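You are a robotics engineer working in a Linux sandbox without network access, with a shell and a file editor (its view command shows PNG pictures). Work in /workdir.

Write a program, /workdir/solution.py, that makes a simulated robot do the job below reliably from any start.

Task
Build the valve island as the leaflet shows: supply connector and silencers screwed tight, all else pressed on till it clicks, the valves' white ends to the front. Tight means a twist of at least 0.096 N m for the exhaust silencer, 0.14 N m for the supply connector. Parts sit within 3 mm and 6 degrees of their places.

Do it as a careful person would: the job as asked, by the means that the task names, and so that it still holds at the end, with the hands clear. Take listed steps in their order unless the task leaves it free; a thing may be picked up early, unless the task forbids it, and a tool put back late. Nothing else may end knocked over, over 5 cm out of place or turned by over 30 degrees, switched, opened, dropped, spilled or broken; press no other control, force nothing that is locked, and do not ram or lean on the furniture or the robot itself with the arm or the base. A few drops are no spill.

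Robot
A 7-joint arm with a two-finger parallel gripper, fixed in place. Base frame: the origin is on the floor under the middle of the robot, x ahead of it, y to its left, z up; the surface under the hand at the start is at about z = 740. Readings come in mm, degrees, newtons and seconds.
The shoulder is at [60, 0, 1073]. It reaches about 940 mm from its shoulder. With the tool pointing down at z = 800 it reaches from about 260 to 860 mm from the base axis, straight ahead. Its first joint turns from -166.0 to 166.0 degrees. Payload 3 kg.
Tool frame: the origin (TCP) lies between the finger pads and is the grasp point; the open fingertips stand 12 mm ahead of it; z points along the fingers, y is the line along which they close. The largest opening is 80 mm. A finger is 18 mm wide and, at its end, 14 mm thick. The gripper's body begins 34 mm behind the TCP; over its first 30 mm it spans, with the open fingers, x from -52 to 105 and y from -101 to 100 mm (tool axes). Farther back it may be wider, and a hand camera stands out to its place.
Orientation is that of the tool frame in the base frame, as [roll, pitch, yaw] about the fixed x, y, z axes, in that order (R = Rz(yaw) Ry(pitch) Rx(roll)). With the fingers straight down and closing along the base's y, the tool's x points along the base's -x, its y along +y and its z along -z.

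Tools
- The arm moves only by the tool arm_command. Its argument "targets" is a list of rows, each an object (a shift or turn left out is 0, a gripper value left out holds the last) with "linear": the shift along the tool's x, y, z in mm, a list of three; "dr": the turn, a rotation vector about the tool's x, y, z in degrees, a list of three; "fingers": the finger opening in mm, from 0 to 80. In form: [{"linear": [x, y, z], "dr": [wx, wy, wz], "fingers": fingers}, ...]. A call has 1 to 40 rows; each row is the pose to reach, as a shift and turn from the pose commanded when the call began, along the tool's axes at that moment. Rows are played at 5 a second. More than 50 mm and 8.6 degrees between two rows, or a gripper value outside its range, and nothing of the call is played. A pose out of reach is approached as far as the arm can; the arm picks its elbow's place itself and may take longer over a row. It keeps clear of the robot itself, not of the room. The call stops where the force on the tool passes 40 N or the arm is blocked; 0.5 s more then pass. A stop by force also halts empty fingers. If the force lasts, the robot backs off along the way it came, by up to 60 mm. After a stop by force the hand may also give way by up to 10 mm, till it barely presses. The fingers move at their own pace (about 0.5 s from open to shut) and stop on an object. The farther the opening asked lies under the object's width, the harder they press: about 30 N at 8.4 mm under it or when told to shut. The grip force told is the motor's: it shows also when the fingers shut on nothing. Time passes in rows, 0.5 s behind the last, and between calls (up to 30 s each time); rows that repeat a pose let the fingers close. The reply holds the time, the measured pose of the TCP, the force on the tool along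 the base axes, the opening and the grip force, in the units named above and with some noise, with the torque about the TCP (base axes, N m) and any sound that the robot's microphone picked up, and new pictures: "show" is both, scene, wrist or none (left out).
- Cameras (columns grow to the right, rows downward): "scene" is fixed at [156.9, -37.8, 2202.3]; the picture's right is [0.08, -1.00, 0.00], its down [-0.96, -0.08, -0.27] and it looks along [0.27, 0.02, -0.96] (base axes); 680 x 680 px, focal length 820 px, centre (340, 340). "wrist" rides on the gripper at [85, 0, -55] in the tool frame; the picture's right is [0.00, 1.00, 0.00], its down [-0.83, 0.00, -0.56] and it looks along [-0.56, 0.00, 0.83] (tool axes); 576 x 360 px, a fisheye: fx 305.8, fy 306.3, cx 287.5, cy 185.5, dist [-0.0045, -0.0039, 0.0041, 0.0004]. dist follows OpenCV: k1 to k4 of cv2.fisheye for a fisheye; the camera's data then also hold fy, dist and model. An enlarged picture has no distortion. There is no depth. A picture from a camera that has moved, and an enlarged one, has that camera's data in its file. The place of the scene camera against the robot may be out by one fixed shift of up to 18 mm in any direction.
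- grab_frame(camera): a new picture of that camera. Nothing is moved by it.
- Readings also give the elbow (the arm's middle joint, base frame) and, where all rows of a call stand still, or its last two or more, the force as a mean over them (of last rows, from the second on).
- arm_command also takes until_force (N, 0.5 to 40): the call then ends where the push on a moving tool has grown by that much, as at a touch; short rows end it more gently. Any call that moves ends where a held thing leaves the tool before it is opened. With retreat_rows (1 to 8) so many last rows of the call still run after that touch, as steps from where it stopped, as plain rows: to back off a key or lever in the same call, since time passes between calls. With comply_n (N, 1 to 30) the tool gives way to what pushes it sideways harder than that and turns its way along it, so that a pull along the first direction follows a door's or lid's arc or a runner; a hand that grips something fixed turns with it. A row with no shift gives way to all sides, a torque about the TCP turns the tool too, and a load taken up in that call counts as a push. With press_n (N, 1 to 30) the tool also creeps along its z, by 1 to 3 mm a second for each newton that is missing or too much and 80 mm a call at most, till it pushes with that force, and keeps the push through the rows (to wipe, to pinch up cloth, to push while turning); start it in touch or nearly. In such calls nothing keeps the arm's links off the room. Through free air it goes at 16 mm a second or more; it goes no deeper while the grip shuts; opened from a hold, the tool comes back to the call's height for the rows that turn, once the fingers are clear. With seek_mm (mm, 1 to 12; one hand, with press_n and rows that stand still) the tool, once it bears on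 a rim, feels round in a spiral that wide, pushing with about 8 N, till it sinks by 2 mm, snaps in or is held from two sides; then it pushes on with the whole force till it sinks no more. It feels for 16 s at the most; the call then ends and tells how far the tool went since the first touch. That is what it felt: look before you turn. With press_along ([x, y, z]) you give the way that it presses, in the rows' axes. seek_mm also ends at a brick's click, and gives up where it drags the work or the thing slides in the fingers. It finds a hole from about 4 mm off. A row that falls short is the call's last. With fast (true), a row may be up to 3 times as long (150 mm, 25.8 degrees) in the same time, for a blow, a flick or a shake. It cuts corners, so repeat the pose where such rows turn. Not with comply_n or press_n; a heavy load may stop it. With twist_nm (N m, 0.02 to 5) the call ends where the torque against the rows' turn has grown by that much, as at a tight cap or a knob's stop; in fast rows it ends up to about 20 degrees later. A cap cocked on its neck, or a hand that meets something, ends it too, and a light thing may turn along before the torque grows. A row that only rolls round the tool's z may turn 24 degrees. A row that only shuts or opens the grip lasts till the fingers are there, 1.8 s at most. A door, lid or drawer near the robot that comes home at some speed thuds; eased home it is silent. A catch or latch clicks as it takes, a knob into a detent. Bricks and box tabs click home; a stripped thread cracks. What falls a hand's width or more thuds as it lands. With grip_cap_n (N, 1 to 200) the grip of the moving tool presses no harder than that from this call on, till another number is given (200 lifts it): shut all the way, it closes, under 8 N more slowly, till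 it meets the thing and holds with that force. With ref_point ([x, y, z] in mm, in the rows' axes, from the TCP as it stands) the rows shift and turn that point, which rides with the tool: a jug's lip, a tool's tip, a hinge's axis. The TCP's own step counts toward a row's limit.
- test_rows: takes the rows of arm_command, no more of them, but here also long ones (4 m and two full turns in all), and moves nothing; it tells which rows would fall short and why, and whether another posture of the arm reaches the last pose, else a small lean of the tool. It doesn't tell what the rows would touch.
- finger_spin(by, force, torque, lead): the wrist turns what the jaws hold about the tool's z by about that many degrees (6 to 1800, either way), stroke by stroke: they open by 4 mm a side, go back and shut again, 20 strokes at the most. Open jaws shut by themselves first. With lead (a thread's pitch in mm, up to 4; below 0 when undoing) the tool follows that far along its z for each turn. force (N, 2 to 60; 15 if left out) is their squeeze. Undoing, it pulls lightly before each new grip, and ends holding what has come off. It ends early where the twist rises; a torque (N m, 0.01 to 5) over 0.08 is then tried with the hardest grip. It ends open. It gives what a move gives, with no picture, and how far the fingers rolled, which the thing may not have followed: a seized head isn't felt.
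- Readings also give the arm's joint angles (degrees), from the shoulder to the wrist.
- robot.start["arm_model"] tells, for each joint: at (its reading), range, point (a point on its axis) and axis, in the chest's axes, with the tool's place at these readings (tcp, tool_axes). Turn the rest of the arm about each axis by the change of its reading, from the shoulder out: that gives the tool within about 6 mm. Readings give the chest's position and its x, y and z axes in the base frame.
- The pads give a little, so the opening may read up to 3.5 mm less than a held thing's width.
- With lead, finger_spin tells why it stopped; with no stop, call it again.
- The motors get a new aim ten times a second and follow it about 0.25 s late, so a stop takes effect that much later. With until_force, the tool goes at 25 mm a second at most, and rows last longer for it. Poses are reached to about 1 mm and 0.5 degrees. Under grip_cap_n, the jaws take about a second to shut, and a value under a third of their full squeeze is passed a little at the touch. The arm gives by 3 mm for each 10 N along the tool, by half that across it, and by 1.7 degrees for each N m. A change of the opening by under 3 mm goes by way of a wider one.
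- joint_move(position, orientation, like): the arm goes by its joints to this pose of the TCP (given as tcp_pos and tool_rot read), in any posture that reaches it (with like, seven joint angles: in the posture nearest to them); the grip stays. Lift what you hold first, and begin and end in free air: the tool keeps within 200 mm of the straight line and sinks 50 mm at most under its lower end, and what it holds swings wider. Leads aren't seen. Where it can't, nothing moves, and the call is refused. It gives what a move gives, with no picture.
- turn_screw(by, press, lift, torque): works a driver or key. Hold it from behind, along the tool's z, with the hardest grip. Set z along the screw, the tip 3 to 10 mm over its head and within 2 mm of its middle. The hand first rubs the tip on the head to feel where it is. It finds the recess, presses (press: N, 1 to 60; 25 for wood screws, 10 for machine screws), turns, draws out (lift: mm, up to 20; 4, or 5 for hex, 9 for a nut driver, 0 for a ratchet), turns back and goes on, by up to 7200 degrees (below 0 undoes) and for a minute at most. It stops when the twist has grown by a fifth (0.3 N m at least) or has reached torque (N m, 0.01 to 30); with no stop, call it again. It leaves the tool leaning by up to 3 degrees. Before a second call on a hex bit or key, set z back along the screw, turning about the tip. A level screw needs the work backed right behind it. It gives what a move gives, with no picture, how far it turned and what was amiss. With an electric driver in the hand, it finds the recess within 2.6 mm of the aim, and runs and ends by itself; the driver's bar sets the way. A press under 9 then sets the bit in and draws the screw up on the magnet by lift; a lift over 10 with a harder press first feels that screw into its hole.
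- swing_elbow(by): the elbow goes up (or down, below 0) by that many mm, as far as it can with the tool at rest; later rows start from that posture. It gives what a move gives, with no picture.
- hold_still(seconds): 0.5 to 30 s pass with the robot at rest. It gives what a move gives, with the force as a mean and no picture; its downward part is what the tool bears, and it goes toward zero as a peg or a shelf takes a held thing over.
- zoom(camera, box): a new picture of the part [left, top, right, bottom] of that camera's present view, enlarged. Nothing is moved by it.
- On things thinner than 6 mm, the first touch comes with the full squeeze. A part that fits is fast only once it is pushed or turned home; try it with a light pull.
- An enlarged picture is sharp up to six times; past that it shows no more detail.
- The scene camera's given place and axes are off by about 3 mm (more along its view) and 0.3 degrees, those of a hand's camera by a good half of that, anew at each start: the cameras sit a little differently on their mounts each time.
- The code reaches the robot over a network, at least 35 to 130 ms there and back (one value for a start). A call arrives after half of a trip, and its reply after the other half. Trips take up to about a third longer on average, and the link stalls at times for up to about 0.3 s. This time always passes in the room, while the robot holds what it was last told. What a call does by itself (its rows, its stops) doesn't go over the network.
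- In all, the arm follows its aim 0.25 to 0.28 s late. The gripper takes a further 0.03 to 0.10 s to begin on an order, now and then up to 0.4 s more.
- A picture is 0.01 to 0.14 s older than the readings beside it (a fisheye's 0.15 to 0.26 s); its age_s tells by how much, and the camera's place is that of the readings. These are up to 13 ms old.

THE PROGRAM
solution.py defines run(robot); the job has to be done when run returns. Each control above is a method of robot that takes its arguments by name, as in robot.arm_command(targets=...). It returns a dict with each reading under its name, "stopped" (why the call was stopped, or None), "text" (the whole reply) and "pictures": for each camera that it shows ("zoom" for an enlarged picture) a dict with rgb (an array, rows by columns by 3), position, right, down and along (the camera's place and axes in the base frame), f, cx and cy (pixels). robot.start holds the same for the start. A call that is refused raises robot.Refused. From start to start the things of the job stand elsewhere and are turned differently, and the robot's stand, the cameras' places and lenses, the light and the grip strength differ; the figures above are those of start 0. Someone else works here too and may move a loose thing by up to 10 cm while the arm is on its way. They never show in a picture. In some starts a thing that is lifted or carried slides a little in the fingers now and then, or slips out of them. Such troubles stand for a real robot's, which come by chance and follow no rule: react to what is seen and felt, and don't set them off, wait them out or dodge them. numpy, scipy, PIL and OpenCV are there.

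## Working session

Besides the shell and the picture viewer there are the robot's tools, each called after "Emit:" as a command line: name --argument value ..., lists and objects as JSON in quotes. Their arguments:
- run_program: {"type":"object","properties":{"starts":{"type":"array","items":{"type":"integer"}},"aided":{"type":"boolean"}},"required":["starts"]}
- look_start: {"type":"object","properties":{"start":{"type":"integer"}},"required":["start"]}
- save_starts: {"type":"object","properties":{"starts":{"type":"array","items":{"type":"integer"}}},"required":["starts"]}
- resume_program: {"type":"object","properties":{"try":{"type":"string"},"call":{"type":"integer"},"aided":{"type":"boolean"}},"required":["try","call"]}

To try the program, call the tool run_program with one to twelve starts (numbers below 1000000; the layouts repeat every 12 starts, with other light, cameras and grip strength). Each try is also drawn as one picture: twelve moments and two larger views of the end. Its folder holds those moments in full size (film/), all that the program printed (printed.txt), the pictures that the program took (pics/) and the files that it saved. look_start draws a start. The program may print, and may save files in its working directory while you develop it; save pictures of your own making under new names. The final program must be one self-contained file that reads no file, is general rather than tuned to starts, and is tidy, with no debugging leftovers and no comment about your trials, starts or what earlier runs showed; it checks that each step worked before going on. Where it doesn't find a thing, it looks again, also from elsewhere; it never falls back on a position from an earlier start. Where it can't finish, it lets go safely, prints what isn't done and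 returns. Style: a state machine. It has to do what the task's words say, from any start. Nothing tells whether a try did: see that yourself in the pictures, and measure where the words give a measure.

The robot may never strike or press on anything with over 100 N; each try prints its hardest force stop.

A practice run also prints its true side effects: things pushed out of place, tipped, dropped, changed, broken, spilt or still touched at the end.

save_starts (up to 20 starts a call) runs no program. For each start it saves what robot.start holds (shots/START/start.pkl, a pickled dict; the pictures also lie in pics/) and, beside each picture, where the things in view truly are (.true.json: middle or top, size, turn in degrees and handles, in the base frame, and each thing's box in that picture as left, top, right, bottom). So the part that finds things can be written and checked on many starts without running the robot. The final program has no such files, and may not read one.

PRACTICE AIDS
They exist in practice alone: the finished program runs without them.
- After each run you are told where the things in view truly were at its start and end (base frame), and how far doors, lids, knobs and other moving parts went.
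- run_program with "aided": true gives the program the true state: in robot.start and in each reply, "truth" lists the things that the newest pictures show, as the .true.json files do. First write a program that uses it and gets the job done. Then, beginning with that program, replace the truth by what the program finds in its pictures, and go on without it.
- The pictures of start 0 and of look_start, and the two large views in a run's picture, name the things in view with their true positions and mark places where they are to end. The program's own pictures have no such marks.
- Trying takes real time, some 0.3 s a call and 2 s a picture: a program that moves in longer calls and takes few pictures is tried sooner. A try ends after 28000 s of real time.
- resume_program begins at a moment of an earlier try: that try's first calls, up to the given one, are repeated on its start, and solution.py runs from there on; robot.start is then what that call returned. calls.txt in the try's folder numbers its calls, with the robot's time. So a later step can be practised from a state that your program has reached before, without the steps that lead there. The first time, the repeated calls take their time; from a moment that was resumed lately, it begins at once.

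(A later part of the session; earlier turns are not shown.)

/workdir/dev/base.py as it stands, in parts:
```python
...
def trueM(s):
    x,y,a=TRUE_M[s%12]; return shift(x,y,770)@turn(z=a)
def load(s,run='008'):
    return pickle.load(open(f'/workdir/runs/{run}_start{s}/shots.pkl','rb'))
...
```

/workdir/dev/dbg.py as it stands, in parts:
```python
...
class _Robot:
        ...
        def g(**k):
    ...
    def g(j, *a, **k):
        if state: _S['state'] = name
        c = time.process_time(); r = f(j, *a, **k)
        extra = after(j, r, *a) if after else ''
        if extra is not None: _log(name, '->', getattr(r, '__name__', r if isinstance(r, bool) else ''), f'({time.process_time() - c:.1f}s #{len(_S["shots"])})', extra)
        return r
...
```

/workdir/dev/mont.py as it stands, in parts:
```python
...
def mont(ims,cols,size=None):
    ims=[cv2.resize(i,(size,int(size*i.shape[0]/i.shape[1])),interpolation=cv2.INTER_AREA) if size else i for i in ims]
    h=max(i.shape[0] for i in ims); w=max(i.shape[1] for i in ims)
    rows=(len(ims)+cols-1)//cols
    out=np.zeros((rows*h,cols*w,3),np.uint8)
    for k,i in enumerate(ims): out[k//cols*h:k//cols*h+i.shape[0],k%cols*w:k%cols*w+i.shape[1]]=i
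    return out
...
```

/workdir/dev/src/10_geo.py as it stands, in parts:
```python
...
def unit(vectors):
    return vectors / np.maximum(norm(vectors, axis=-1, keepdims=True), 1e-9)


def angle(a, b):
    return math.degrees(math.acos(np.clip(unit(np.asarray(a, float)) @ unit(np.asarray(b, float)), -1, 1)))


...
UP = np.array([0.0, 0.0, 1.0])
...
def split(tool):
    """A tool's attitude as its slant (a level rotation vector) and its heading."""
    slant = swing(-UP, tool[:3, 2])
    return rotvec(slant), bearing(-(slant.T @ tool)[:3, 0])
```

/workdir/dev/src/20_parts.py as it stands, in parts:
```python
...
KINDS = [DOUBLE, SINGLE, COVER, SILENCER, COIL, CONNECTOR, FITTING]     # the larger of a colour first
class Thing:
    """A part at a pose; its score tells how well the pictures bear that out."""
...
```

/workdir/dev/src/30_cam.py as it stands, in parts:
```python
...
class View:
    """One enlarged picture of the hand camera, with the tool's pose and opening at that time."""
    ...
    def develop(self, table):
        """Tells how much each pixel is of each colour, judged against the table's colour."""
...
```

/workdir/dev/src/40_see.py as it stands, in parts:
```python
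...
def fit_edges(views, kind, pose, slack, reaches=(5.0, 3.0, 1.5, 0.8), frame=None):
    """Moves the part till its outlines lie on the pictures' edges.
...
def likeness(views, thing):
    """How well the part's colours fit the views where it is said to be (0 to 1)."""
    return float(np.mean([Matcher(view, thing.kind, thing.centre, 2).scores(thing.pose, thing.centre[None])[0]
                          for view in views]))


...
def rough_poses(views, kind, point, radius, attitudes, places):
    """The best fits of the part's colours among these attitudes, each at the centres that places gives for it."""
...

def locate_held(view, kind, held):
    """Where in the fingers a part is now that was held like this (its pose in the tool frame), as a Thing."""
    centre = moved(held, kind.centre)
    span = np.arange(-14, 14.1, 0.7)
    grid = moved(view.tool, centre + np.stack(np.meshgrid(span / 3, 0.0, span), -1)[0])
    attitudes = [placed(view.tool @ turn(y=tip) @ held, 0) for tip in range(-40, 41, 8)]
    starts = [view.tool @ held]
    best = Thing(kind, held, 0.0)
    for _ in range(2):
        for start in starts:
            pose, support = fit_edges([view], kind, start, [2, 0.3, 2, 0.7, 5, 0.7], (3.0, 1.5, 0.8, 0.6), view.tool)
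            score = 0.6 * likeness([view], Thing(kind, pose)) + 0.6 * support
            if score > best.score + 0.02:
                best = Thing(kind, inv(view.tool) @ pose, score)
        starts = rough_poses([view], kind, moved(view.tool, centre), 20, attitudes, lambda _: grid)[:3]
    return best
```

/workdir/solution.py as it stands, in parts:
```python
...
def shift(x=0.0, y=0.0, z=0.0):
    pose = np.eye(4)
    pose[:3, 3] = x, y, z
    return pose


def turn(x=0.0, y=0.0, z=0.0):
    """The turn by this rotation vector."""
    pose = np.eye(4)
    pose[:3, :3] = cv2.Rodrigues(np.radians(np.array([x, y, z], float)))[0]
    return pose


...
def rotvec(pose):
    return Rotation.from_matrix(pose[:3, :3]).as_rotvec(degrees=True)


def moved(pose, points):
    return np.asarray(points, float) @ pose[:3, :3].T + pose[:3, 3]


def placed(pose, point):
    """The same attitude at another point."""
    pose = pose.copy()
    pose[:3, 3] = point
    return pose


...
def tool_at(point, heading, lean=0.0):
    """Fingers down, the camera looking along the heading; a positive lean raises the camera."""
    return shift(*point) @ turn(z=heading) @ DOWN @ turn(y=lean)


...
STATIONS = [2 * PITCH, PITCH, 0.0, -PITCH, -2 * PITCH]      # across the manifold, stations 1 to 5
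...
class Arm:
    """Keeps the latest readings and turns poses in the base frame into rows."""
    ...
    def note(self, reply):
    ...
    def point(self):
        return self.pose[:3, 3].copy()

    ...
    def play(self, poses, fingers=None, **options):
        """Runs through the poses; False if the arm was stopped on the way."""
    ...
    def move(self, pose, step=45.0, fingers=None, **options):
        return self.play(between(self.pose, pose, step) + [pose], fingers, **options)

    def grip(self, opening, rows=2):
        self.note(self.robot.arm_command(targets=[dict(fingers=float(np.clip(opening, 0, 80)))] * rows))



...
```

```bash
cd /workdir; awk '$2>1272 && $2<1282' runs/010_start33/calls.txt
cat > dev/e7.py <<'EOF'

def run(robot):
    arm = Arm(robot); M = shift(562.94, 407.0, 770.1) @ turn(z=45.15); H = 45.15
    f = lambda a, n=1: np.round(np.asarray(a, float), n).tolist()
    inM = lambda: f(moved(inv(M), arm.point), 2)
    def go(p, h, fingers=None):
        up = placed(arm.pose, [*arm.point[:2], 770 + 90]); t = tool_at(moved(M, p), H + h)
        arm.move(up); arm.move(placed(t, [*t[:2, 3], 770 + 90]), fingers=fingers); arm.move(t, 15); arm.move(t)
    def still(n=6):
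        r = arm.note(robot.arm_command(targets=[dict(linear=[0, 0, 0])] * n)); return r
    # A: press tests
    for name, x, y, top, h in [('coil%d' % n, 44, STATIONS[n - 1], 34.7, 90) for n in (1, 2, 4, 5)] + [('fit%d' % n, -43, STATIONS[n - 1], 21, 0) for n in (1, 2)] + \
            [('valve%d' % n, 0, STATIONS[n - 1], t, 90) for n, t in ((1, 38), (2, 32), (4, 32), (5, 38))]:
        go([x, y, top + 12 + 6], h, 0); arm.heard = ''
        arm.move(shift(z=-14) @ arm.pose, 1.2, until_force=14)
        print(name, 'heard', arm.heard, 'at', inM(), 'F', f(arm.force), arm.stopped[:40])
    # B: finger profile against the manifold's front face
    for gap in (0, 20):
        for d in (1.5, 3, 5, 7, 9, 11, 13, 15, 18, 22, 26):
            if gap and d not in (5, 13): continue
            if d == 1.5 or gap: go([-90, -50, 12 - d], 90, gap)
            t = tool_at(moved(M, [-79 - gap / 2 - 0.4 * d, -50, 12 - d]), H + 90)
            arm.move(t, 5); arm.move(t, 5)
            arm.move(tool_at(moved(M, [-55 - gap / 2, -50, 12 - d]), H + 90), 0.7, until_force=2)
            arm.play([arm.pose] * 4, press_n=3, press_along=(arm.pose[:3, :3].T @ M[:3, 0]).tolist())
            print('probe gap', arm.gap, 'd', d, inM(), 'F', f(M[:3, :3].T @ arm.force))
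            arm.move(shift(*-8 * M[:3, 0]) @ arm.pose, 4)
    # C: torque to turn on / to undo
    for name, p, w in (('silencer rear', [30, -122, -9 + 34], 18), ('silencer front', [-28, -122, -9 + 34], 18), ('connector', [0, 122, -10 + 27], 23)):
        go(p, 0, w + 16); arm.grip(0, 4); base = arm.pose.copy()
        way = 1 if 'front' in name else -1
        out = []
        for a in (0, 0.5, 1, 1.5, 2, 3, 4, 6, 8, 11, 14):
            arm.move(base @ turn(z=way * a)); T = []
            for _ in range(6):
                T.append(robot.hold_still(seconds=0.5)['torque'][2])
            out.append((round(rotvec(inv(base) @ arm.pose)[2], 1), round(float(np.mean(T)), 3)))
        print(name, 'gap', arm.gap, out, arm.heard)
        arm.grip(w + 16, 3)
    # D: pull test on coil 4 and on fitting 1
    for name, p, w, h in (('coil4', [40, -34, 38], 18, 0), ('valve4', [0, -34, 36], 18, 0)):
        go(p, h, w + 3); arm.grip(0, 4); base = arm.pose.copy(); out = []; arm.heard = ''
        for z in (1, 2, 3, 4, 5, 6, 8):
            arm.move(shift(z=z) @ base); still(4); out.append((z, round(arm.point[2] - base[2, 3], 1), round(arm.force[2], 1), arm.heard)); arm.heard = ''
        print(name, 'pull', out)
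        arm.move(shift(z=-4) @ base, 1.2, until_force=12); print('   back', arm.heard, f(arm.force), inM())
        arm.move(shift(z=0.3 * max(0, arm.force[2])) @ arm.pose); arm.heard = ''; arm.grip(w + 3, 3); print('   open', arm.heard, f(arm.force))
    r = robot.hold_still(seconds=1); print(r['text']); print(list(r))
    go([0, 0, 100], 0)
EOF
cat dev/src/[1-6]*.py dev/e7.py > solution.py; python3 -c "import solution"
```

```text
641 1272.7 s arm_command
642 1273.7 s arm_command
643 1275.6 s arm_command
644 1277.0 s arm_command
645 1278.4 s arm_command
646 1278.5 s zoom
647 1281.8 s arm_command
648 1281.9 s zoom
```

Emit:
resume_program --try "010_start33" --call 645 --aided true

```text
start 33: the program ran to its end; ended at 1658 s after 426 calls; force stops 11, the hardest at 46 N; side effects: none; picture: runs/011_start33/film.png
truly, at the start (base frame, mm): double valve middle [350.0, 681.0, 764.0], turned -61.0 degrees; single valve middle [188.0, 699.0, 756.0], turned -127.0 degrees; blanking cover middle [432.0, 660.0, 754.0], turned 86.0 degrees; single valve middle [391.0, 608.0, 761.0], turned -61.0 degrees; double valve middle [371.0, 644.0, 764.0], turned 119.0 degrees; solenoid coil middle [479.0, 365.0, 757.0], turned 82.0 degrees; hose fitting middle [721.0, 340.0, 755.0], turned 105.0 degrees; solenoid coil middle [402.0, 394.0, 757.0], turned -168.0 degrees; hose fitting middle [559.0, 559.0, 755.0], turned 93.0 degrees; solenoid coil middle [318.0, 466.0, 757.0], turned -71.0 degrees; hose fitting middle [720.0, 428.0, 755.0], turned 140.0 degrees; solenoid coil middle [680.0, 478.0, 757.0], turned -78.0 degrees; hose fitting middle [804.0, 329.0, 755.0], turned 106.0 degrees; exhaust silencer middle [646.0, 252.0, 762.0],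 turned 85.0 degrees; exhaust silencer middle [746.0, 147.0, 771.0], turned -69.0 degrees; supply connector middle [852.0, 32.0, 752.0], turned -23.0 degrees
truly, at the end (base frame, mm): double valve middle [350.0, 681.0, 764.0], turned -61.0 degrees; single valve middle [188.0, 699.0, 756.0], turned -127.0 degrees; blanking cover middle [432.0, 660.0, 754.0], turned 86.0 degrees; single valve middle [391.0, 608.0, 761.0], turned -61.0 degrees; double valve middle [371.0, 644.0, 764.0], turned 119.0 degrees; solenoid coil middle [479.0, 365.0, 757.0], turned 82.0 degrees; hose fitting middle [703.0, 330.0, 752.0], turned 142.0 degrees; solenoid coil middle [402.0, 394.0, 757.0], turned -168.0 degrees; hose fitting middle [559.0, 559.0, 755.0], turned 93.0 degrees; solenoid coil middle [318.0, 466.0, 757.0], turned -71.0 degrees; hose fitting middle [720.0, 428.0, 755.0], turned 140.0 degrees; solenoid coil middle [680.0, 478.0, 757.0], turned -78.0 degrees; hose fitting middle [804.0, 329.0, 755.0], turned 106.0 degrees; exhaust silencer middle [740.0, 329.0, 749.0], turned 53.0 degrees; exhaust silencer middle [746.0, 147.0, 771.0], turned -69.0 degrees; supply connector middle [477.0, 494.0, 780.0], turned 59.0 degrees
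.8 d 5 [-80.34, -49.68, 5.9] F [-2.7, -0.5, 0.5]
probe gap 19.7 d 13 [-80.28, -50.6, -1.1] F [-2.1, 0.0, 0.6]
silencer rear gap 0.1 [(np.float64(0.0), 0.003), (np.float64(-0.5), 0.002), (np.float64(-1.0), -0.008), (np.float64(-1.5), -0.002), (np.float64(-2.0), 0.005), (np.float64(-3.1), 0.012), (np.float64(-4.0), 0.008), (np.float64(-6.1), 0.01), (np.float64(-7.9), 0.003), (np.float64(-10.9), 0.0), (np.float64(-13.9), 0.007)] 
silencer front gap 0.0 [(np.float64(-0.0), -0.01), (np.float64(0.5), -0.018), (np.float64(1.0), -0.008), (np.float64(1.5), 0.02), (np.float64(2.0), 0.002), (np.float64(3.0), -0.005), (np.float64(4.0), -0.005), (np.float64(6.1), 0.008), (np.float64(7.9), -0.002), (np.float64(11.0), 0.007), (np.float64(14.0), -0.003)] 
connector gap 22.8 [(np.float64(0.0), 0.147), (np.float64(-0.7), 0.142), (np.float64(-0.9), 0.213), (np.float64(-1.3), -0.023), (np.float64(-1.8), -0.112), (np.float64(-2.9), -0.188), (np.float64(-3.6), -0.19), (np.float64(-6.1), -0.202), (np.float64(-8.1), -0.19), (np.float64(-11.2), -0.14), (np.float64(-14.2), -0.132)] 
coil4 pull [(1, np.float64(1.1), np.float64(-0.0), ''), (2, np.float64(1.1), np.float64(0.0), ''), (3, np.float64(3.5), np.float64(-0.1), ''), (4, np.float64(3.5), np.float64(0.1), ''), (5, np.float64(4.9), np.float64(0.0), ''), (6, np.float64(5.9), np.float64(-0.1), ''), (8, np.float64(8.4), np.float64(0.2), '')]
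   back  [0.0, -0.2, -0.1] [40.12, -34.8, 33.1]
   open  [0.1, -0.1, -0.0]
valve4 pull [(1, np.float64(2.0), np.float64(0.2), ''), (2, np.float64(2.0), np.float64(-0.2), ''), (3, np.float64(2.0), np.float64(-0.1), ''), (4, np.float64(4.4), np.float64(-0.2), ''), (5, np.float64(5.7), np.float64(0.1), ''), (6, np.float64(5.6), np.float64(-0.2), ''), (8, np.float64(8.3), np.float64(-0.0), '')]
   back  [0.4, -0.9, 0.0] [0.17, -34.2, 32.0]
   open  [-0.1, -0.1, 0.0]
time_s: 1653.7
tcp_pos: [587.3, 383.0, 802.2]
tool_rot: [-179.9, -0.2, -135.0]
wrist_force: [-0.3, -0.2, 0.3]
mean force: [-0.1, -0.06, -0.02]
torque: [0.03, -0.01, 0.0]
finger_gap: 21.1
grasp_force: 0.1
joint angles: [1.0, 48.9, 38.9, 100.5, -41.4, 46.0, 15.5]
elbow: [338.4, 55.7, 1232.6]
chest position: [0.2, 0.0, 1073.2]
chest axes: [[1.0, 0.0, 0.0], [0.0, 1.0, 0.0], [0.0, 0.0, 1.0]]
stops so far: 11, the hardest at 46 N
['stopped', 'text', 'time_s', 'tcp_pos', 'tool_rot', 'wrist_force', 'mean force', 'torque', 'finger_gap', 'grasp_force', 'joint angles', 'elbow', 'chest position', 'chest axes', 'stops so far', 'truth', 'pictures']
```

```bash
cd /workdir; grep -E 'probe|heard' runs/011_start33/printed.txt | cut -c1-150; awk '$1>=640 && $1<=648' runs/011_start33/calls.txt
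```

```text
coil1 heard  at [43.21, 67.59, 39.1] F [0.3, 0.3, -1.0] 
coil2 heard  at [45.1, 34.35, 37.6] F [-1.1, -0.4, 0.5] 
coil4 heard  at [43.37, -35.23, 39.6] F [-1.0, -0.6, 0.0] 
coil5 heard  at [44.41, -68.32, 37.9] F [1.2, 1.3, -0.2] 
fit1 heard  at [-43.76, 68.66, 25.9] F [-1.0, -0.1, 0.9] 
fit2 heard  at [-42.79, 34.22, 25.3] F [0.3, -0.9, -0.1] 
valve1 heard  at [0.5, 67.7, 42.2] F [-0.5, 0.0, -0.1] 
valve2 heard  at [0.7, 34.18, 37.8] F [-0.7, 0.3, 0.4] 
valve4 heard  at [0.45, -34.62, 36.6] F [0.1, 0.8, 0.2] 
valve5 heard  at [0.22, -68.0, 43.3] F [-0.8, 0.7, 0.4] 
probe gap 0.0 d 1.5 [-69.39, -50.35, 11.5] F [-3.6, -0.4, 1.2]
probe gap 0.0 d 3 [-69.25, -50.77, 9.0] F [-3.7, 0.2, 1.0]
probe gap 0.0 d 5 [-69.32, -50.42, 7.1] F [-3.6, 0.2, 1.1]
probe gap 0.0 d 7 [-69.31, -49.71, 5.2] F [-3.0, -0.2, -0.4]
probe gap 0.0 d 9 [-69.46, -50.84, 3.7] F [-3.5, 0.3, 0.8]
probe gap 0.0 d 11 [-69.17, -49.57, 1.5] F [-4.2, -0.0, 1.5]
probe gap 0.0 d 13 [-69.39, -50.63, -0.5] F [-3.1, 0.4, 2.1]
probe gap 0.0 d 15 [-69.25, -50.63, -3.2] F [-4.0, 0.2, 1.1]
probe gap 0.0 d 18 [-71.29, -49.42, -7.7] F [-2.5, 1.1, 1.0]
probe gap 0.0 d 22 [-72.43, -50.27, -9.4] F [-3.1, 0.6, 1.0]
probe gap 0.0 d 26 [-74.83, -50.83, -13.6] F [-2.9, -1.1, 2.6]
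probe gap 19.8 d 5 [-80.34, -49.68, 5.9] F [-2.7, -0.5, 0.5]
probe gap 19.7 d 13 [-80.28, -50.6, -1.1] F [-2.1, 0.0, 0.6]
640 1063.7 s arm_command
641 1065.1 s arm_command
642 1066.1 s arm_command
643 1067.6 s arm_command
644 1069.0 s arm_command
645 1070.4 s arm_command
646 1072.6 s arm_command
647 1077.8 s arm_command
648 1080.8 s arm_command
```

```bash
cd /workdir; cat dev/mont.py; cat > dev/h0.py <<'EOF'
exec(open('/workdir/dev/base.py').read())
KN={k.name:k for k in KINDS}
_C={}
def shots(run):
    if run not in _C: _C[run]=pickle.load(open(f'/workdir/runs/{run}/shots.pkl','rb'))
    return _C[run]
def sview(x):
    p=dict(x['pic']); p['rgb']=cv2.imdecode(p['rgb'],cv2.IMREAD_COLOR)
    v=View(p,x['tool'],x['gap'],x['mount'])
    return v.develop(x['table']) if x['table'] is not None else v
EOF
cat > dev/h1.py <<'EOF'
exec(open('/workdir/dev/h0.py').read())
ims=[]
for run,i in (('010_start33',145),('010_start33',146),('010_start33',169),('010_start33',170),('010_start24',47),('010_start24',48),('010_start24',124),('010_start24',125)):
    x=shots(run)[i]; v=sview(x); print(run,i,x['tag'],x['kind'],v.rgb.shape,round(v.focus))
    ims.append(cv2.resize(v.rgb[...,::-1],(420,420),interpolation=cv2.INTER_CUBIC))
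cv2.imwrite('v/h1.png',np.vstack([np.hstack(ims[:4]),np.hstack(ims[4:])]))
EOF
python3 dev/h1.py
```

```text
import sys,pickle,cv2,numpy as np
def mont(ims,cols,size=None):
    ims=[cv2.resize(i,(size,int(size*i.shape[0]/i.shape[1])),interpolation=cv2.INTER_AREA) if size else i for i in ims]
    h=max(i.shape[0] for i in ims); w=max(i.shape[1] for i in ims)
    rows=(len(ims)+cols-1)//cols
    out=np.zeros((rows*h,cols*w,3),np.uint8)
    for k,i in enumerate(ims): out[k//cols*h:k//cols*h+i.shape[0],k%cols*w:k%cols*w+i.shape[1]]=i
    return out
if __name__=='__main__':
    S=pickle.load(open(sys.argv[1],'rb'))
    S=S['shots'] if isinstance(S,dict) else S
    idx=eval(sys.argv[2]); cols=int(sys.argv[3]); size=int(sys.argv[5]) if len(sys.argv)>5 else None
    ims=[]
    for i in idx:
        im=S[i]['pic']['rgb'][:,:,::-1].copy(); cv2.putText(im,f"{i} {S[i]['tag']}",(4,18),0,.6,(0,255,255),1); ims.append(im)
    cv2.imwrite(sys.argv[4],mont(ims,cols,size))
010_start33 145 pick solenoid coil (576, 576, 3) 769
010_start33 146 carry solenoid coil (576, 576, 3) 769
010_start33 169 pick hose fitting (576, 576, 3) 760
010_start33 170 carry hose fitting (576, 576, 3) 760
010_start24 47 pick single valve (576, 576, 3) 752
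010_start24 48 carry single valve (576, 576, 3) 752
010_start24 124 pick solenoid coil (576, 576, 3) 769
010_start24 125 carry solenoid coil (576, 576, 3) 773
```

View /workdir/v/h1.png

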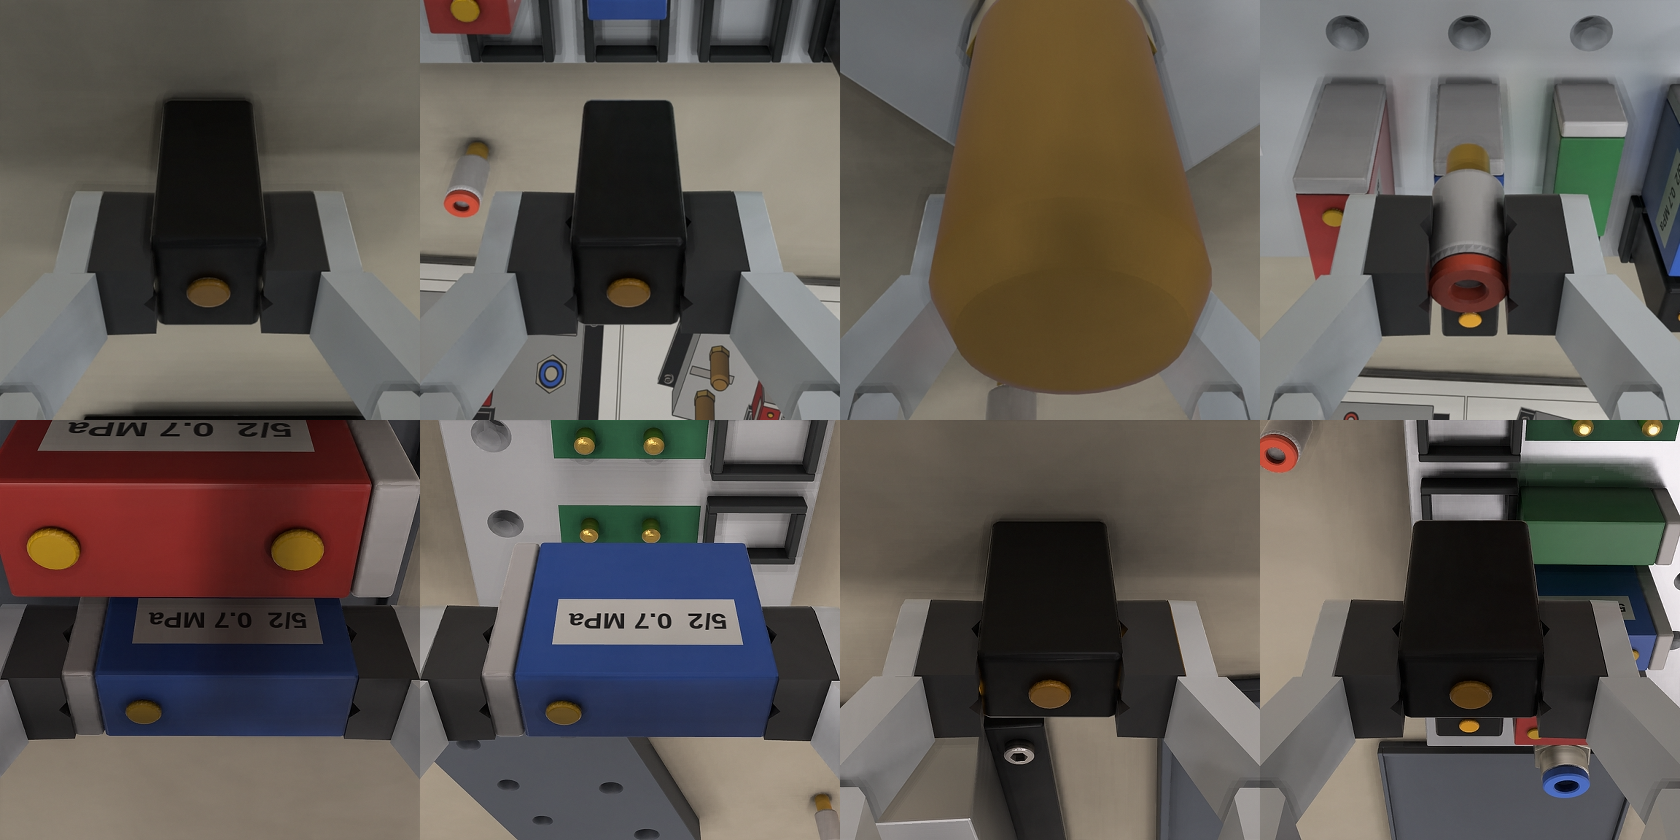

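```bash
cd /workdir; ls; ls shots | head -30; ls shots/0 shots/0/pics 2>/dev/null; cat > dev/w1.py <<'EOF'
exec(open('/workdir/dev/base.py').read())
ims=[]
for s in range(12):
    S=pickle.load(open(f'shots/{s}/start.pkl','rb')); p=S['pictures']['scene']
    M=trueM(s); g=np.stack(np.meshgrid(np.arange(-900,900,4.5),np.arange(700,-800,-4.5)),-1)
    P=moved(M,np.stack([g[...,1],-g[...,0],np.full(g.shape[:2],-30.)],-1))-p['position']
    u=P@p['right']/(P@p['along'])*p['f']+p['cx']; v=P@p['down']/(P@p['along'])*p['f']+p['cy']
    im=cv2.remap(p['rgb'][...,::-1].copy(),np.float32(u),np.float32(v),cv2.INTER_LINEAR)
    b=moved(inv(M),[0,0,740]); cv2.circle(im,(int((-b[1]+900)/4.5),int((700-b[0])/4.5)),5,(0,0,255),-1)
    cv2.putText(im,f"{s} base {b[0]:.0f},{b[1]:.0f}",(4,16),0,.5,(0,255,255),1)
    for y in (-600,600): cv2.line(im,(int((y+900)/4.5),20),(int((y+900)/4.5),40),(0,255,255),1)
    ims.append(im)
cv2.imwrite('v/w1.png',mont(ims,4))
EOF
python3 dev/w1.py
```

```text
dev
pics
runs
shots
solution.py
start0
v
0
1
10
11
2
3
4
5
6
7
8
9
shots/0:
pics
start.pkl

shots/0/pics:
000_scene.json
000_scene.png
000_scene.true.json
000_wrist.json
000_wrist.png
000_wrist.true.json
```

View /workdir/v/w1.png

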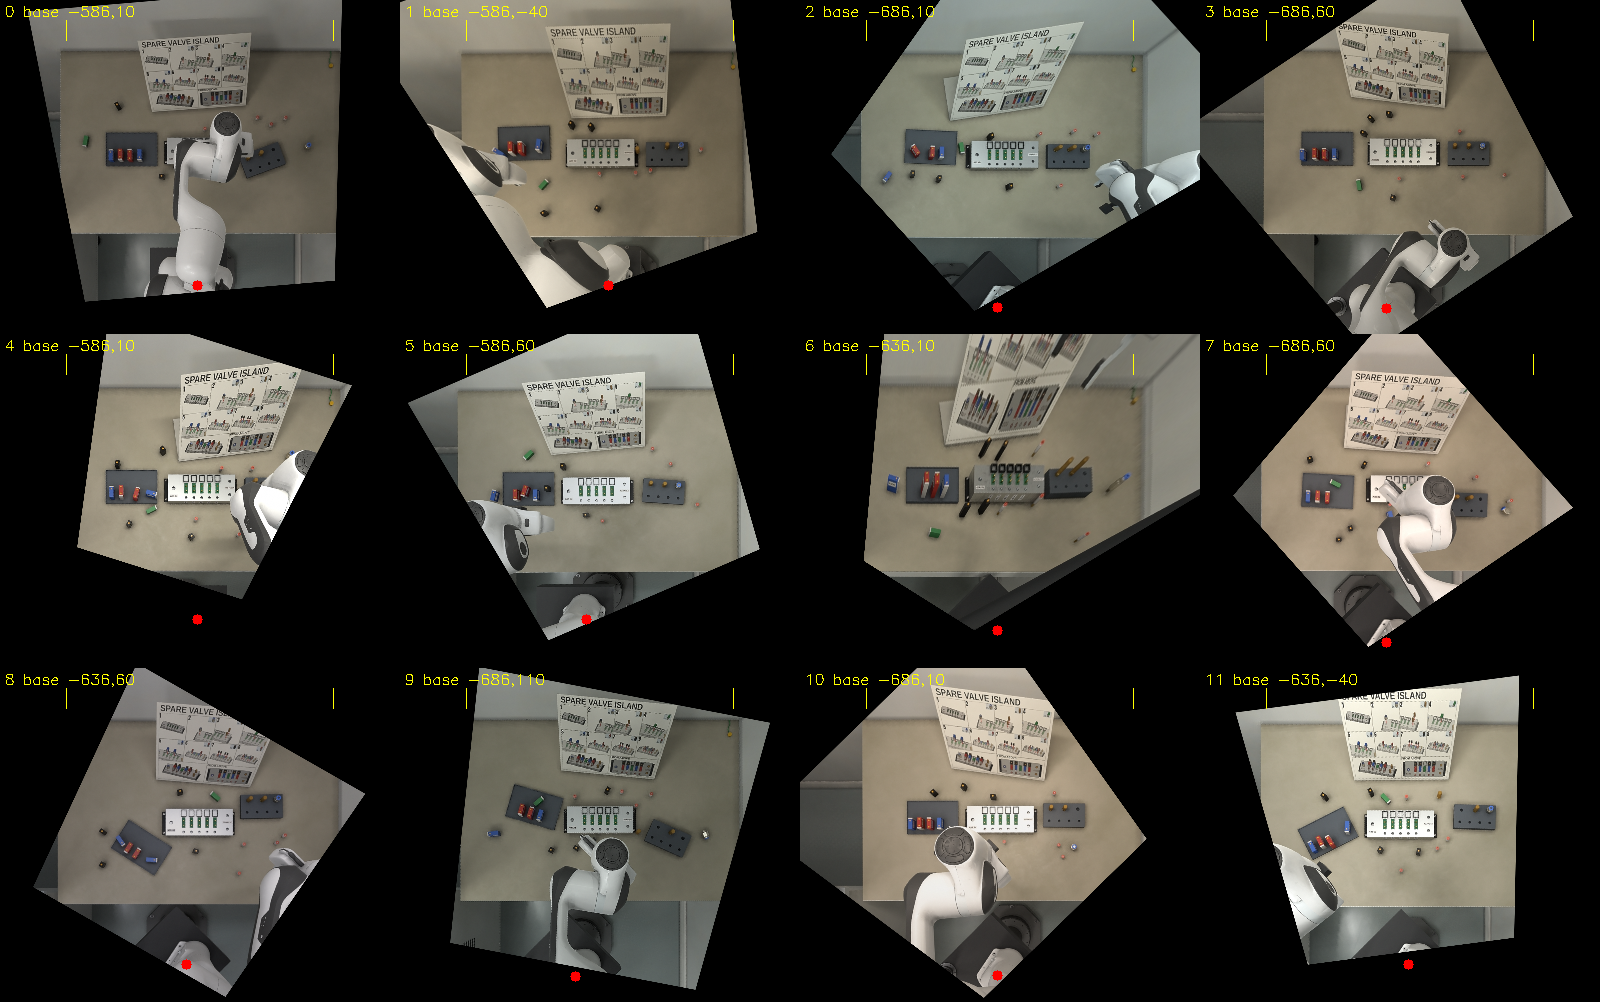

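```bash
cd /workdir; cat > dev/h2.py <<'EOF'
exec(open('/workdir/dev/h0.py').read())
def cases(runs):
    out=[]
    for run in runs:
        S=shots(run); n={}
        for i,x in enumerate(S):
            if x['tag']=='carry' and S[i-1]['tag']=='pick' and x['held'] is not None:
                key=(x['kind'],round(x['gap']/3),round(angle(x['hold'][:3,2],-UP))); n[key]=n.get(key,0)+1
                if n[key]<=4: out.append((run,i,x))
    return out
def gframe(tool):
    way=unit(UP-tool[:3,1]*tool[2,1]); fr=tool.copy(); fr[:3,:3]=np.column_stack([np.cross(tool[:3,1],way),tool[:3,1],way]); return fr@np.eye(4)
if __name__=='__main__':
  for run,i,x in cases(['010_start24','010_start33']):
    v=sview(x); k=KN[x['kind']]; nom=v.tool@x['held']; fr=gframe(v.tool); line=f"{run[-2:]} {i:3d} {k.name[:8]} g{x['gap']:.0f} l{angle(x['hold'][:3,2],-UP):.0f}"
    for slack,re in (([0.3,0.15,0.2,0.3,0.3,0.3],(1.0,0.6)),([0.3,0.15,3,0.3,6,0.3],(3,1.5,0.8,0.6)),([2,0.15,2,0.3,6,0.3],(3,1.5,0.8,0.6))):
        p,su=fit_edges([v],k,nom,slack,re,fr); d=inv(fr)@p@inv(nom)@fr; foot=fr[:3,:3].T@(p[:3,3]-nom[:3,3])
        line+=f" | foot {foot[0]:5.1f},{foot[2]:5.1f} th {rotvec(d)[1]:5.1f} su {su:.2f} li {likeness([v],Thing(k,p)):.2f}"
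    print(line)
EOF
python3 dev/h2.py
```

```text
24  18 supply c g26 l0 | foot  -0.1,  0.0 th   0.0 su 0.42 li 0.91 | foot  -0.1,  0.0 th   0.1 su 0.42 li 0.91 | foot  -0.4,  0.1 th   0.2 su 0.41 li 0.90
24  24 exhaust  g17 l0 | foot  -0.0,  0.0 th   0.0 su 0.33 li 0.80 | foot  -0.7,  0.4 th   1.3 su 0.40 li 0.79 | foot  -0.7,  0.3 th   1.6 su 0.39 li 0.79
24  30 exhaust  g17 l0 | foot  -0.0,  0.0 th   0.0 su 0.36 li 0.78 | foot  -0.4,  0.1 th   0.7 su 0.34 li 0.78 | foot  -0.4,  0.0 th   0.9 su 0.35 li 0.78
24  36 blanking g17 l0 | foot  -0.2, -0.1 th   0.2 su 0.48 li 0.81 | foot  -0.3, -0.2 th   0.6 su 0.53 li 0.80 | foot  -0.6,  0.1 th   0.7 su 0.50 li 0.79
24  42 single v g48 l0 | foot   0.1, -0.1 th  -0.1 su 0.53 li 0.67 | foot   0.3, -0.2 th  -0.6 su 0.53 li 0.67 | foot   0.3, -0.9 th   4.0 su 0.65 li 0.68
24  48 single v g48 l0 | foot   0.0, -0.1 th  -0.0 su 0.24 li 0.65 | foot   1.4, -0.4 th  -2.9 su 0.56 li 0.67 | foot   1.5, -1.2 th   2.0 su 0.65 li 0.69
24  98 double v g48 l0 | foot  -0.3, -0.1 th   0.1 su 0.28 li 0.66 | foot   0.5, -1.1 th  -0.8 su 0.46 li 0.69 | foot   0.9, -2.1 th   2.6 su 0.62 li 0.70
24 104 double v g18 l0 | foot   0.1,  0.1 th   0.0 su 0.25 li 0.71 | foot  -0.3,  0.4 th   0.4 su 0.34 li 0.71 | foot  -0.4,  0.5 th   0.4 su 0.33 li 0.71
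24 113 solenoid g17 l0 | foot   0.0, -0.0 th  -0.0 su 0.57 li 0.79 | foot  -0.6,  0.1 th   1.1 su 0.56 li 0.79 | foot  -0.6,  0.0 th   2.0 su 0.63 li 0.79
24 119 solenoid g17 l0 | foot  -0.0, -0.0 th   0.0 su 0.23 li 0.75 | foot   0.5,  0.9 th  -0.8 su 0.45 li 0.75 | foot   0.5,  0.6 th   0.7 su 0.50 li 0.77
24 125 solenoid g23 l0 | foot  -0.0, -0.0 th   0.0 su 0.54 li 0.79 | foot  -0.7,  0.1 th   1.2 su 0.59 li 0.79 | foot  -0.8, -0.2 th   3.6 su 0.61 li 0.80
24 131 solenoid g17 l20 | foot   0.1,  0.0 th  -0.0 su 0.43 li 0.70 | foot   1.7,  0.4 th  -3.0 su 0.46 li 0.71 | foot   1.7,  0.2 th  -1.8 su 0.47 li 0.72
24 138 solenoid g17 l60 | foot   0.1,  0.1 th  -0.0 su 0.26 li 0.80 | foot   0.4,  1.5 th  -2.0 su 0.62 li 0.77 | foot   0.7,  1.3 th  -1.8 su 0.62 li 0.78
24 143 solenoid g17 l0 | foot  -0.0, -0.0 th   0.0 su 0.52 li 0.81 | foot  -0.2,  0.5 th   0.3 su 0.58 li 0.82 | foot   0.2,  0.3 th   1.1 su 0.55 li 0.82
24 149 hose fit g13 l0 | foot   0.1,  0.0 th  -0.1 su 0.49 li 0.62 | foot   0.5, -0.2 th  -0.9 su 0.63 li 0.63 | foot   0.9, -0.7 th  -0.5 su 0.64 li 0.64
24 155 hose fit g13 l0 | foot  -0.1, -0.0 th   0.0 su 0.31 li 0.54 | foot   0.6, -1.1 th  -1.4 su 0.52 li 0.55 | foot   0.4, -0.9 th  -1.5 su 0.50 li 0.55
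24 161 hose fit g13 l0 | foot   0.0, -0.0 th  -0.0 su 0.52 li 0.61 | foot   0.4, -0.3 th  -0.7 su 0.65 li 0.62 | foot   0.8, -0.8 th  -0.4 su 0.63 li 0.63
33  18 supply c g26 l60 | foot   0.1, -0.0 th   0.0 su 0.27 li 0.73 | foot  -0.7,  0.7 th   1.4 su 0.34 li 0.73 | foot  -1.5,  0.8 th   2.7 su 0.42 li 0.72
33  23 supply c g26 l0 | foot  -0.1, -0.1 th   0.0 su 0.22 li 0.89 | foot   0.1, -0.6 th  -0.1 su 0.36 li 0.90 | foot   0.1, -0.6 th  -0.1 su 0.36 li 0.90
33  29 exhaust  g17 l0 | foot  -0.1, -0.0 th   0.0 su 0.35 li 0.80 | foot  -0.3, -0.0 th   0.5 su 0.36 li 0.80 | foot  -0.3,  0.1 th   0.3 su 0.36 li 0.80
33  35 exhaust  g17 l0 | foot   0.1,  0.0 th  -0.0 su 0.27 li 0.79 | foot  -0.1,  0.2 th   0.1 su 0.25 li 0.79 | foot  -0.0,  0.1 th   0.3 su 0.23 li 0.79
33  41 blanking g18 l0 | foot  -0.1, -0.0 th   0.1 su 0.47 li 0.84 | foot  -0.1, -0.1 th   0.2 su 0.48 li 0.83 | foot  -0.7,  0.3 th   0.4 su 0.47 li 0.82
33  47 single v g47 l0 | foot   0.0, -0.1 th  -0.0 su 0.53 li 0.64 | foot   0.2, -0.1 th  -0.3 su 0.53 li 0.64 | foot  -0.0, -0.4 th   2.5 su 0.53 li 0.67
33  53 single v g48 l0 | foot  -0.2,  0.1 th   0.1 su 0.54 li 0.66 | foot  -0.6,  0.1 th   1.2 su 0.56 li 0.67 | foot  -0.7, -0.0 th   3.2 su 0.55 li 0.67
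33  59 double v g48 l0 | foot   0.1, -0.1 th  -0.0 su 0.50 li 0.68 | foot   0.2, -0.2 th  -0.3 su 0.49 li 0.68 | foot   0.4, -0.7 th   1.8 su 0.58 li 0.70
33  65 double v g48 l0 | foot  -0.0,  0.1 th   0.1 su 0.35 li 0.57 | foot  -0.4,  0.4 th   0.8 su 0.42 li 0.57 | foot  -0.5, -0.0 th   3.6 su 0.44 li 0.58
33  71 solenoid g17 l0 | foot  -0.0,  0.0 th   0.0 su 0.63 li 0.84 | foot  -0.9,  0.3 th   1.3 su 0.55 li 0.84 | foot  -0.8,  0.3 th   1.3 su 0.55 li 0.84
33  84 solenoid g18 l30 | foot  -0.0, -0.1 th   0.0 su 0.50 li 0.80 | foot   1.5, -0.4 th  -2.2 su 0.61 li 0.81 | foot   1.3, -0.5 th  -1.3 su 0.63 li 0.82
33  92 solenoid g17 l10 | foot  -0.1, -0.0 th   0.0 su 0.52 li 0.76 | foot  -0.5,  0.1 th   0.7 su 0.50 li 0.76 | foot  -0.8,  0.2 th   1.7 su 0.51 li 0.76
33  98 solenoid g17 l0 | foot  -0.2, -0.1 th   0.1 su 0.52 li 0.78 | foot  -0.5, -0.2 th   0.9 su 0.54 li 0.78 | foot  -0.5, -0.2 th   1.0 su 0.54 li 0.78
33 104 solenoid g17 l0 | foot  -0.0,  0.0 th   0.0 su 0.48 li 0.78 | foot  -1.4,  0.5 th   2.5 su 0.48 li 0.78 | foot  -1.5,  0.6 th   2.4 su 0.48 li 0.78
33 110 solenoid g17 l0 | foot  -0.1, -0.0 th   0.0 su 0.46 li 0.80 | foot  -1.0,  0.3 th   1.9 su 0.52 li 0.79 | foot  -0.9,  0.2 th   2.0 su 0.52 li 0.79
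33 158 hose fit g13 l0 | foot   0.1,  0.0 th  -0.1 su 0.53 li 0.68 | foot   0.6, -0.1 th  -1.1 su 0.58 li 0.68 | foot   1.2, -0.8 th  -0.5 su 0.67 li 0.70
33 164 hose fit g13 l10 | foot   0.0, -0.0 th  -0.0 su 0.56 li 0.63 | foot   0.3, -0.0 th  -0.7 su 0.66 li 0.64 | foot   0.7, -0.4 th  -0.4 su 0.67 li 0.65
33 170 hose fit g13 l0 | foot   0.1,  0.0 th  -0.0 su 0.51 li 0.69 | foot   0.6, -0.1 th  -1.1 su 0.61 li 0.68 | foot   1.1, -0.6 th  -0.6 su 0.64 li 0.70
33 176 hose fit g13 l90 | foot   0.0, -0.0 th   0.0 su 0.42 li 0.49 | foot  -0.1,  0.1 th   0.7 su 0.45 li 0.50 | foot   0.6, -0.5 th   0.0 su 0.43 li 0.52
33 181 hose fit g13 l90 | foot   0.1,  0.1 th   0.0 su 0.41 li 0.53 | foot   0.0,  0.2 th   0.1 su 0.41 li 0.52 | foot   0.9, -0.7 th  -0.9 su 0.42 li 0.52
33 186 hose fit g13 l90 | foot   0.0, -0.0 th   0.0 su 0.42 li 0.47 | foot  -0.1,  0.3 th   0.9 su 0.44 li 0.47 | foot   0.9, -0.8 th  -0.1 su 0.41 li 0.49
33 191 hose fit g13 l90 | foot   0.0, -0.0 th   0.0 su 0.47 li 0.51 | foot  -0.0,  0.2 th   0.5 su 0.45 li 0.51 | foot   0.5, -0.4 th  -0.2 su 0.45 li 0.51
```

```bash
cd /workdir; python3 - <<'EOF'
s=open('dev/src/40_see.py').read()
i=s.index('def locate_held')
s=s[:i]+'''def pad_frame(tool):
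    """The tool's frame, turned about the line of the pads till its z points as far up as it can."""
    up = unit(UP - tool[:3, 1] * tool[2, 1])
    frame = tool.copy()
    frame[:3, :3] = np.column_stack([np.cross(tool[:3, 1], up), tool[:3, 1], up])
    return frame


def locate_held(view, held):
    """Where a part is that may have slid or tipped between the pads, as a Thing in the tool frame.

    It is the same Thing if the picture shows no plain change."""
    kind, frame, pose = held.kind, pad_frame(view.tool), view.tool @ held.pose

    def refined(start, slack, reaches):
        found, support = fit_edges([view], kind, start, slack, reaches, frame)
        return Thing(kind, found, 0.6 * likeness([view], Thing(kind, found)) + 0.6 * support)

    def change(thing):
        return norm(thing.pose[:3, 3] - pose[:3, 3]) / 1.8 + norm(rotvec(inv(pose) @ thing.pose)) / 8

    best = refined(pose, [0.3, 0.15, 3, 0.3, 6, 0.3], (3.0, 1.5, 0.8, 0.6))
    bar = best.score + 0.08
    centre, span = moved(pose, kind.centre), np.arange(-16, 16.1, 0.7)
    grid = centre + np.stack(np.meshgrid(span, 0.0, span), -1)[0] @ frame[:3, :3].T
    attitudes = [placed(frame @ turn(y=tip) @ inv(frame) @ pose, 0) for tip in range(-48, 49, 6)]
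    for start in rough_poses([view], kind, centre, 24, attitudes, lambda _: grid)[:4]:
        thing = refined(start, [2, 0.15, 3, 0.3, 6, 0.3], (3.0, 1.5, 0.8, 0.6))
        if thing.score > bar:
            best, bar = thing, thing.score
    return Thing(kind, inv(view.tool) @ best.pose, best.score) if change(best) > 1.3 else held
'''
open('dev/src/40_see.py','w').write(s)
EOF
cat > dev/h3.py <<'EOF'
exec(open('/workdir/dev/h2.py').read().split("if __name__")[0])
rng=np.random.default_rng(1); res={}
for run,i,x in cases(['010_start24','010_start33']):
    v=sview(x); k=KN[x['kind']]; true=v.tool@x['held']; fr=pad_frame(v.tool); line=f"{run[-2:]} {i:3d} {k.name[:6]} g{x['gap']:.0f} l{angle(x['hold'][:3,2],-UP):.0f}"
    for dx,dz,th in ((0,0,0),(0,3,0),(0,7,0),(0,0,8),(0,3,-15),(3,0,0),(-4,4,25)):
        nom=fr@inv(shift(dx,0,-dz)@turn(y=th))@inv(fr)@true
        h=Thing(k,inv(v.tool)@nom); r=locate_held(v,h); p=v.tool@r.pose
        foot=fr[:3,:3].T@(p[:3,3]-true[:3,3]); t=rotvec(inv(fr)@p@inv(true)@fr)[1]
        line+=' |   same      ' if r is h else f" |{foot[0]:4.1f},{foot[2]:4.1f},{t:3.0f}"
    print(line)
EOF
python3 dev/h3.py
```

```text
24  18 supply g26 l0 |   same       |-0.1, 0.0,  0 | 2.4,-5.1,  6 |-0.1, 0.0, -0 |-6.2, 1.6, 14 |   same       |   same      
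24  24 exhaus g17 l0 |   same       |-0.8, 0.4,  1 |10.3,-10.0, -9 |-0.6, 0.4,  1 |-5.2, 2.8, 10 | 8.9,-11.9,  4 | 9.3,-10.4, -4
24  30 exhaus g17 l0 |   same       |-0.4, 0.1,  1 |12.1,-9.4,-11 | 1.2, 0.1, -2 |-6.5, 3.2, 12 |-0.5, 1.6, -4 |10.1,-9.5, -6
24  36 blanki g17 l0 |   same       |-0.3,-0.2,  1 |13.3,-8.9, -5 | 1.0, 0.8, -3 |15.1,-10.1, -6 |-3.7, 2.1,  2 |13.7,-9.2, -6
24  42 single g48 l0 |   same       | 0.3,-0.2, -1 | 6.0,-7.7,  6 | 0.4,-0.2, -1 |-5.8, 2.0, 13 |-0.1, 1.1, -6 |16.7,-7.8, -9
24  48 single g48 l0 |   same       | 1.4,-0.3, -3 | 2.8,-3.7,  7 | 1.4,-0.4, -3 |   same       | 0.7, 1.2, -8 |17.4,-8.1, -9
24  98 double g48 l0 |   same       | 0.5,-1.1, -1 | 1.9,-3.3,  2 | 0.5,-1.1, -1 |   same       |-0.2, 0.4, -5 | 5.2,-7.8,  5
24 104 double g18 l0 |   same       |-0.3, 0.4,  0 |15.7,-7.4, -5 | 2.5,-1.3, -5 |14.6,-7.8, -3 |13.2,-6.2, -4 |   same      
24 113 soleno g17 l0 |   same       |-1.0, 0.2,  2 | 3.8,-7.2,  8 | 1.4,-0.4, -3 |-6.0, 2.5, 12 |-0.5, 1.1, -4 | 4.9,-8.3,  7
24 119 soleno g17 l0 |   same       |   same       | 9.1,-8.8, -6 | 2.7, 0.2, -4 |-4.9, 3.2,  8 | 7.9,-10.7,  9 | 9.5,-8.9, -8
24 125 soleno g23 l0 |   same       |   same       |   same       |-0.5, 0.1,  1 |14.5,-7.9, -4 |-1.3, 1.6, -3 | 6.2,-9.2,  7
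24 131 soleno g17 l20 | 1.7, 0.4, -3 | 1.6, 0.5, -3 |-1.9,-4.3, 27 | 2.4, 0.1, -4 | 0.5,-4.8, 26 | 1.3,-4.9, 24 |11.9,-6.5, 16
24 138 soleno g17 l60 |   same       |-0.0, 0.5,  0 |13.0,-2.7, -1 | 0.7, 2.2, -4 |10.8,-2.6,  0 |-2.2, 3.1, -4 |11.8,-2.7, -1
24 143 soleno g17 l0 |   same       |-1.0, 0.8,  2 | 3.6,-6.3,  8 | 1.2, 0.2, -2 |-2.6, 1.4,  5 |-0.7, 1.6, -4 | 6.1,-9.0,  6
24 149 hose f g13 l0 |   same       | 0.1, 0.1, -0 |15.9,-7.4, -9 | 0.5,-0.3, -1 | 8.4,-8.8,  6 |-1.8, 2.2, -3 |11.1,-9.2, -4
24 155 hose f g13 l0 |   same       |10.8,-12.0,  7 |13.6,-7.7, -6 | 0.6,-1.1, -1 | 9.3,-10.3,  6 |-1.6, 1.3, -3 |12.8,-7.1, -7
24 161 hose f g13 l0 |   same       | 0.0, 0.0, -0 |15.8,-7.5, -9 | 0.4,-0.3, -1 | 8.3,-9.0,  6 |-1.9, 2.1, -2 |11.5,-8.7, -5
33  18 supply g26 l60 |   same       |   same       |-0.5, 1.6,  1 | 0.3,-0.2, -0 |-3.7, 5.9, 10 |   same       |11.5, 1.6,-19
33  23 supply g26 l0 |   same       |   same       |-1.2,-6.4, 13 | 0.1,-0.6, -0 | 4.2,-10.4, 15 |   same       |   same      
33  29 exhaus g17 l0 |   same       |-0.4, 0.0,  1 |-9.2,-0.6, 47 | 0.3,-0.1, -1 |   same       |-5.0, 1.2,  3 |10.4,-9.8, -5
33  35 exhaus g17 l0 |   same       |-0.1, 0.2,  0 |10.3,-9.2, -8 | 1.5, 0.0, -3 |   same       |   same       |10.5,-9.8, -6
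33  41 blanki g18 l0 |   same       |-0.1,-0.0,  0 |15.4,-9.7, -6 | 0.7, 0.5, -2 |14.9,-9.4, -6 |-3.5, 2.1,  2 |14.2,-8.9, -6
33  47 single g47 l0 |   same       | 0.1,-0.1, -0 | 6.3,-7.7,  6 | 0.2,-0.1, -1 |   same       |-0.2, 1.1, -6 |17.1,-7.6, -8
33  53 single g48 l0 |   same       |-0.6, 0.1,  1 | 2.1,-4.7, 13 |-0.5, 0.2,  1 |-0.8, 0.2,  2 |-0.7, 1.2, -5 | 7.5,-9.5,  6
33  59 double g48 l0 |   same       | 0.2,-0.2, -0 | 5.3,-6.8,  4 | 0.3,-0.2, -0 |-4.1, 3.3,  8 |-0.3, 1.1, -5 | 1.2,-2.9,  9
33  65 double g48 l0 |   same       |-0.5, 0.4,  1 |10.0,-10.9, -2 |-0.4, 0.4,  1 |-1.2, 0.8,  3 |-0.8, 1.6, -4 | 9.3,-10.5, -0
33  71 soleno g17 l0 |   same       |-0.9, 0.3,  1 | 5.2,-7.7,  3 | 1.5,-0.5, -2 |-6.0, 2.6, 10 |-0.5, 1.1, -4 | 3.6,-6.6,  6
33  84 soleno g18 l30 |   same       |   same       |   same       | 1.9,-0.4, -3 | 6.1,-2.7, -1 | 1.7, 0.4, -7 |10.7,-8.8, 18
33  92 soleno g17 l10 |   same       |-0.8, 0.3,  1 |   same       | 2.0,-0.6, -3 |-2.5, 1.0,  4 | 0.7, 0.2, -5 |-0.7,-4.2, 21
33  98 soleno g17 l0 |   same       | 0.9, 1.3, -2 | 3.2,-6.6,  9 | 1.5,-0.7, -3 | 2.5,-6.8, 14 |-0.0, 0.6, -5 | 4.2,-7.5,  8
33 104 soleno g17 l0 |   same       |-1.4, 0.5,  3 | 4.6,-8.0,  8 |   same       |   same       |-0.9, 1.1, -4 | 5.3,-8.5,  7
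33 110 soleno g17 l0 |   same       |-1.0, 0.3,  2 | 6.1,-8.6,  4 | 1.6,-0.5, -3 |-5.8, 2.4, 12 |-0.1, 0.9, -5 |17.8,-6.6,-15
33 158 hose f g13 l0 |   same       | 0.3, 0.2, -1 |13.0,-6.1, -7 | 0.7,-0.2, -1 | 7.5,-7.5,  4 |-1.7, 2.4, -3 |12.9,-10.4, -5
33 164 hose f g13 l10 |   same       | 0.3, 0.1, -1 | 6.7,-8.8,  4 | 0.4,-0.0, -1 | 9.5,-12.7,  6 |-1.3, 2.2, -4 |27.9,-7.6,-31
33 170 hose f g13 l0 |   same       | 0.2, 0.3, -1 |16.0,-7.3, -9 | 0.6,-0.1, -1 | 8.4,-8.5,  5 |-1.7, 2.4, -3 | 9.2,-9.2,  3
33 176 hose f g13 l90 |   same       |-0.0, 0.1,  1 | 5.0,-4.8, 12 |   same       | 5.2,-4.8, 17 |11.0,-6.8, 19 |11.9,-12.6, 12
33 181 hose f g13 l90 |   same       | 0.0, 0.3,  0 | 5.2,-4.8, 12 |   same       | 6.6,-6.2, 16 |14.3,-8.4, 24 |11.1,-11.6, 12
33 186 hose f g13 l90 |   same       |-0.1, 0.4,  1 | 5.3,-4.7, 17 |   same       | 6.0,-5.2, 21 |14.0,-8.7, 22 |10.2,-10.6, 12
33 191 hose f g13 l90 |   same       |-0.0, 0.2,  0 | 5.1,-4.7, 13 |   same       | 5.9,-5.1, 21 |14.1,-8.3, 24 |10.2,-10.5, 11
```

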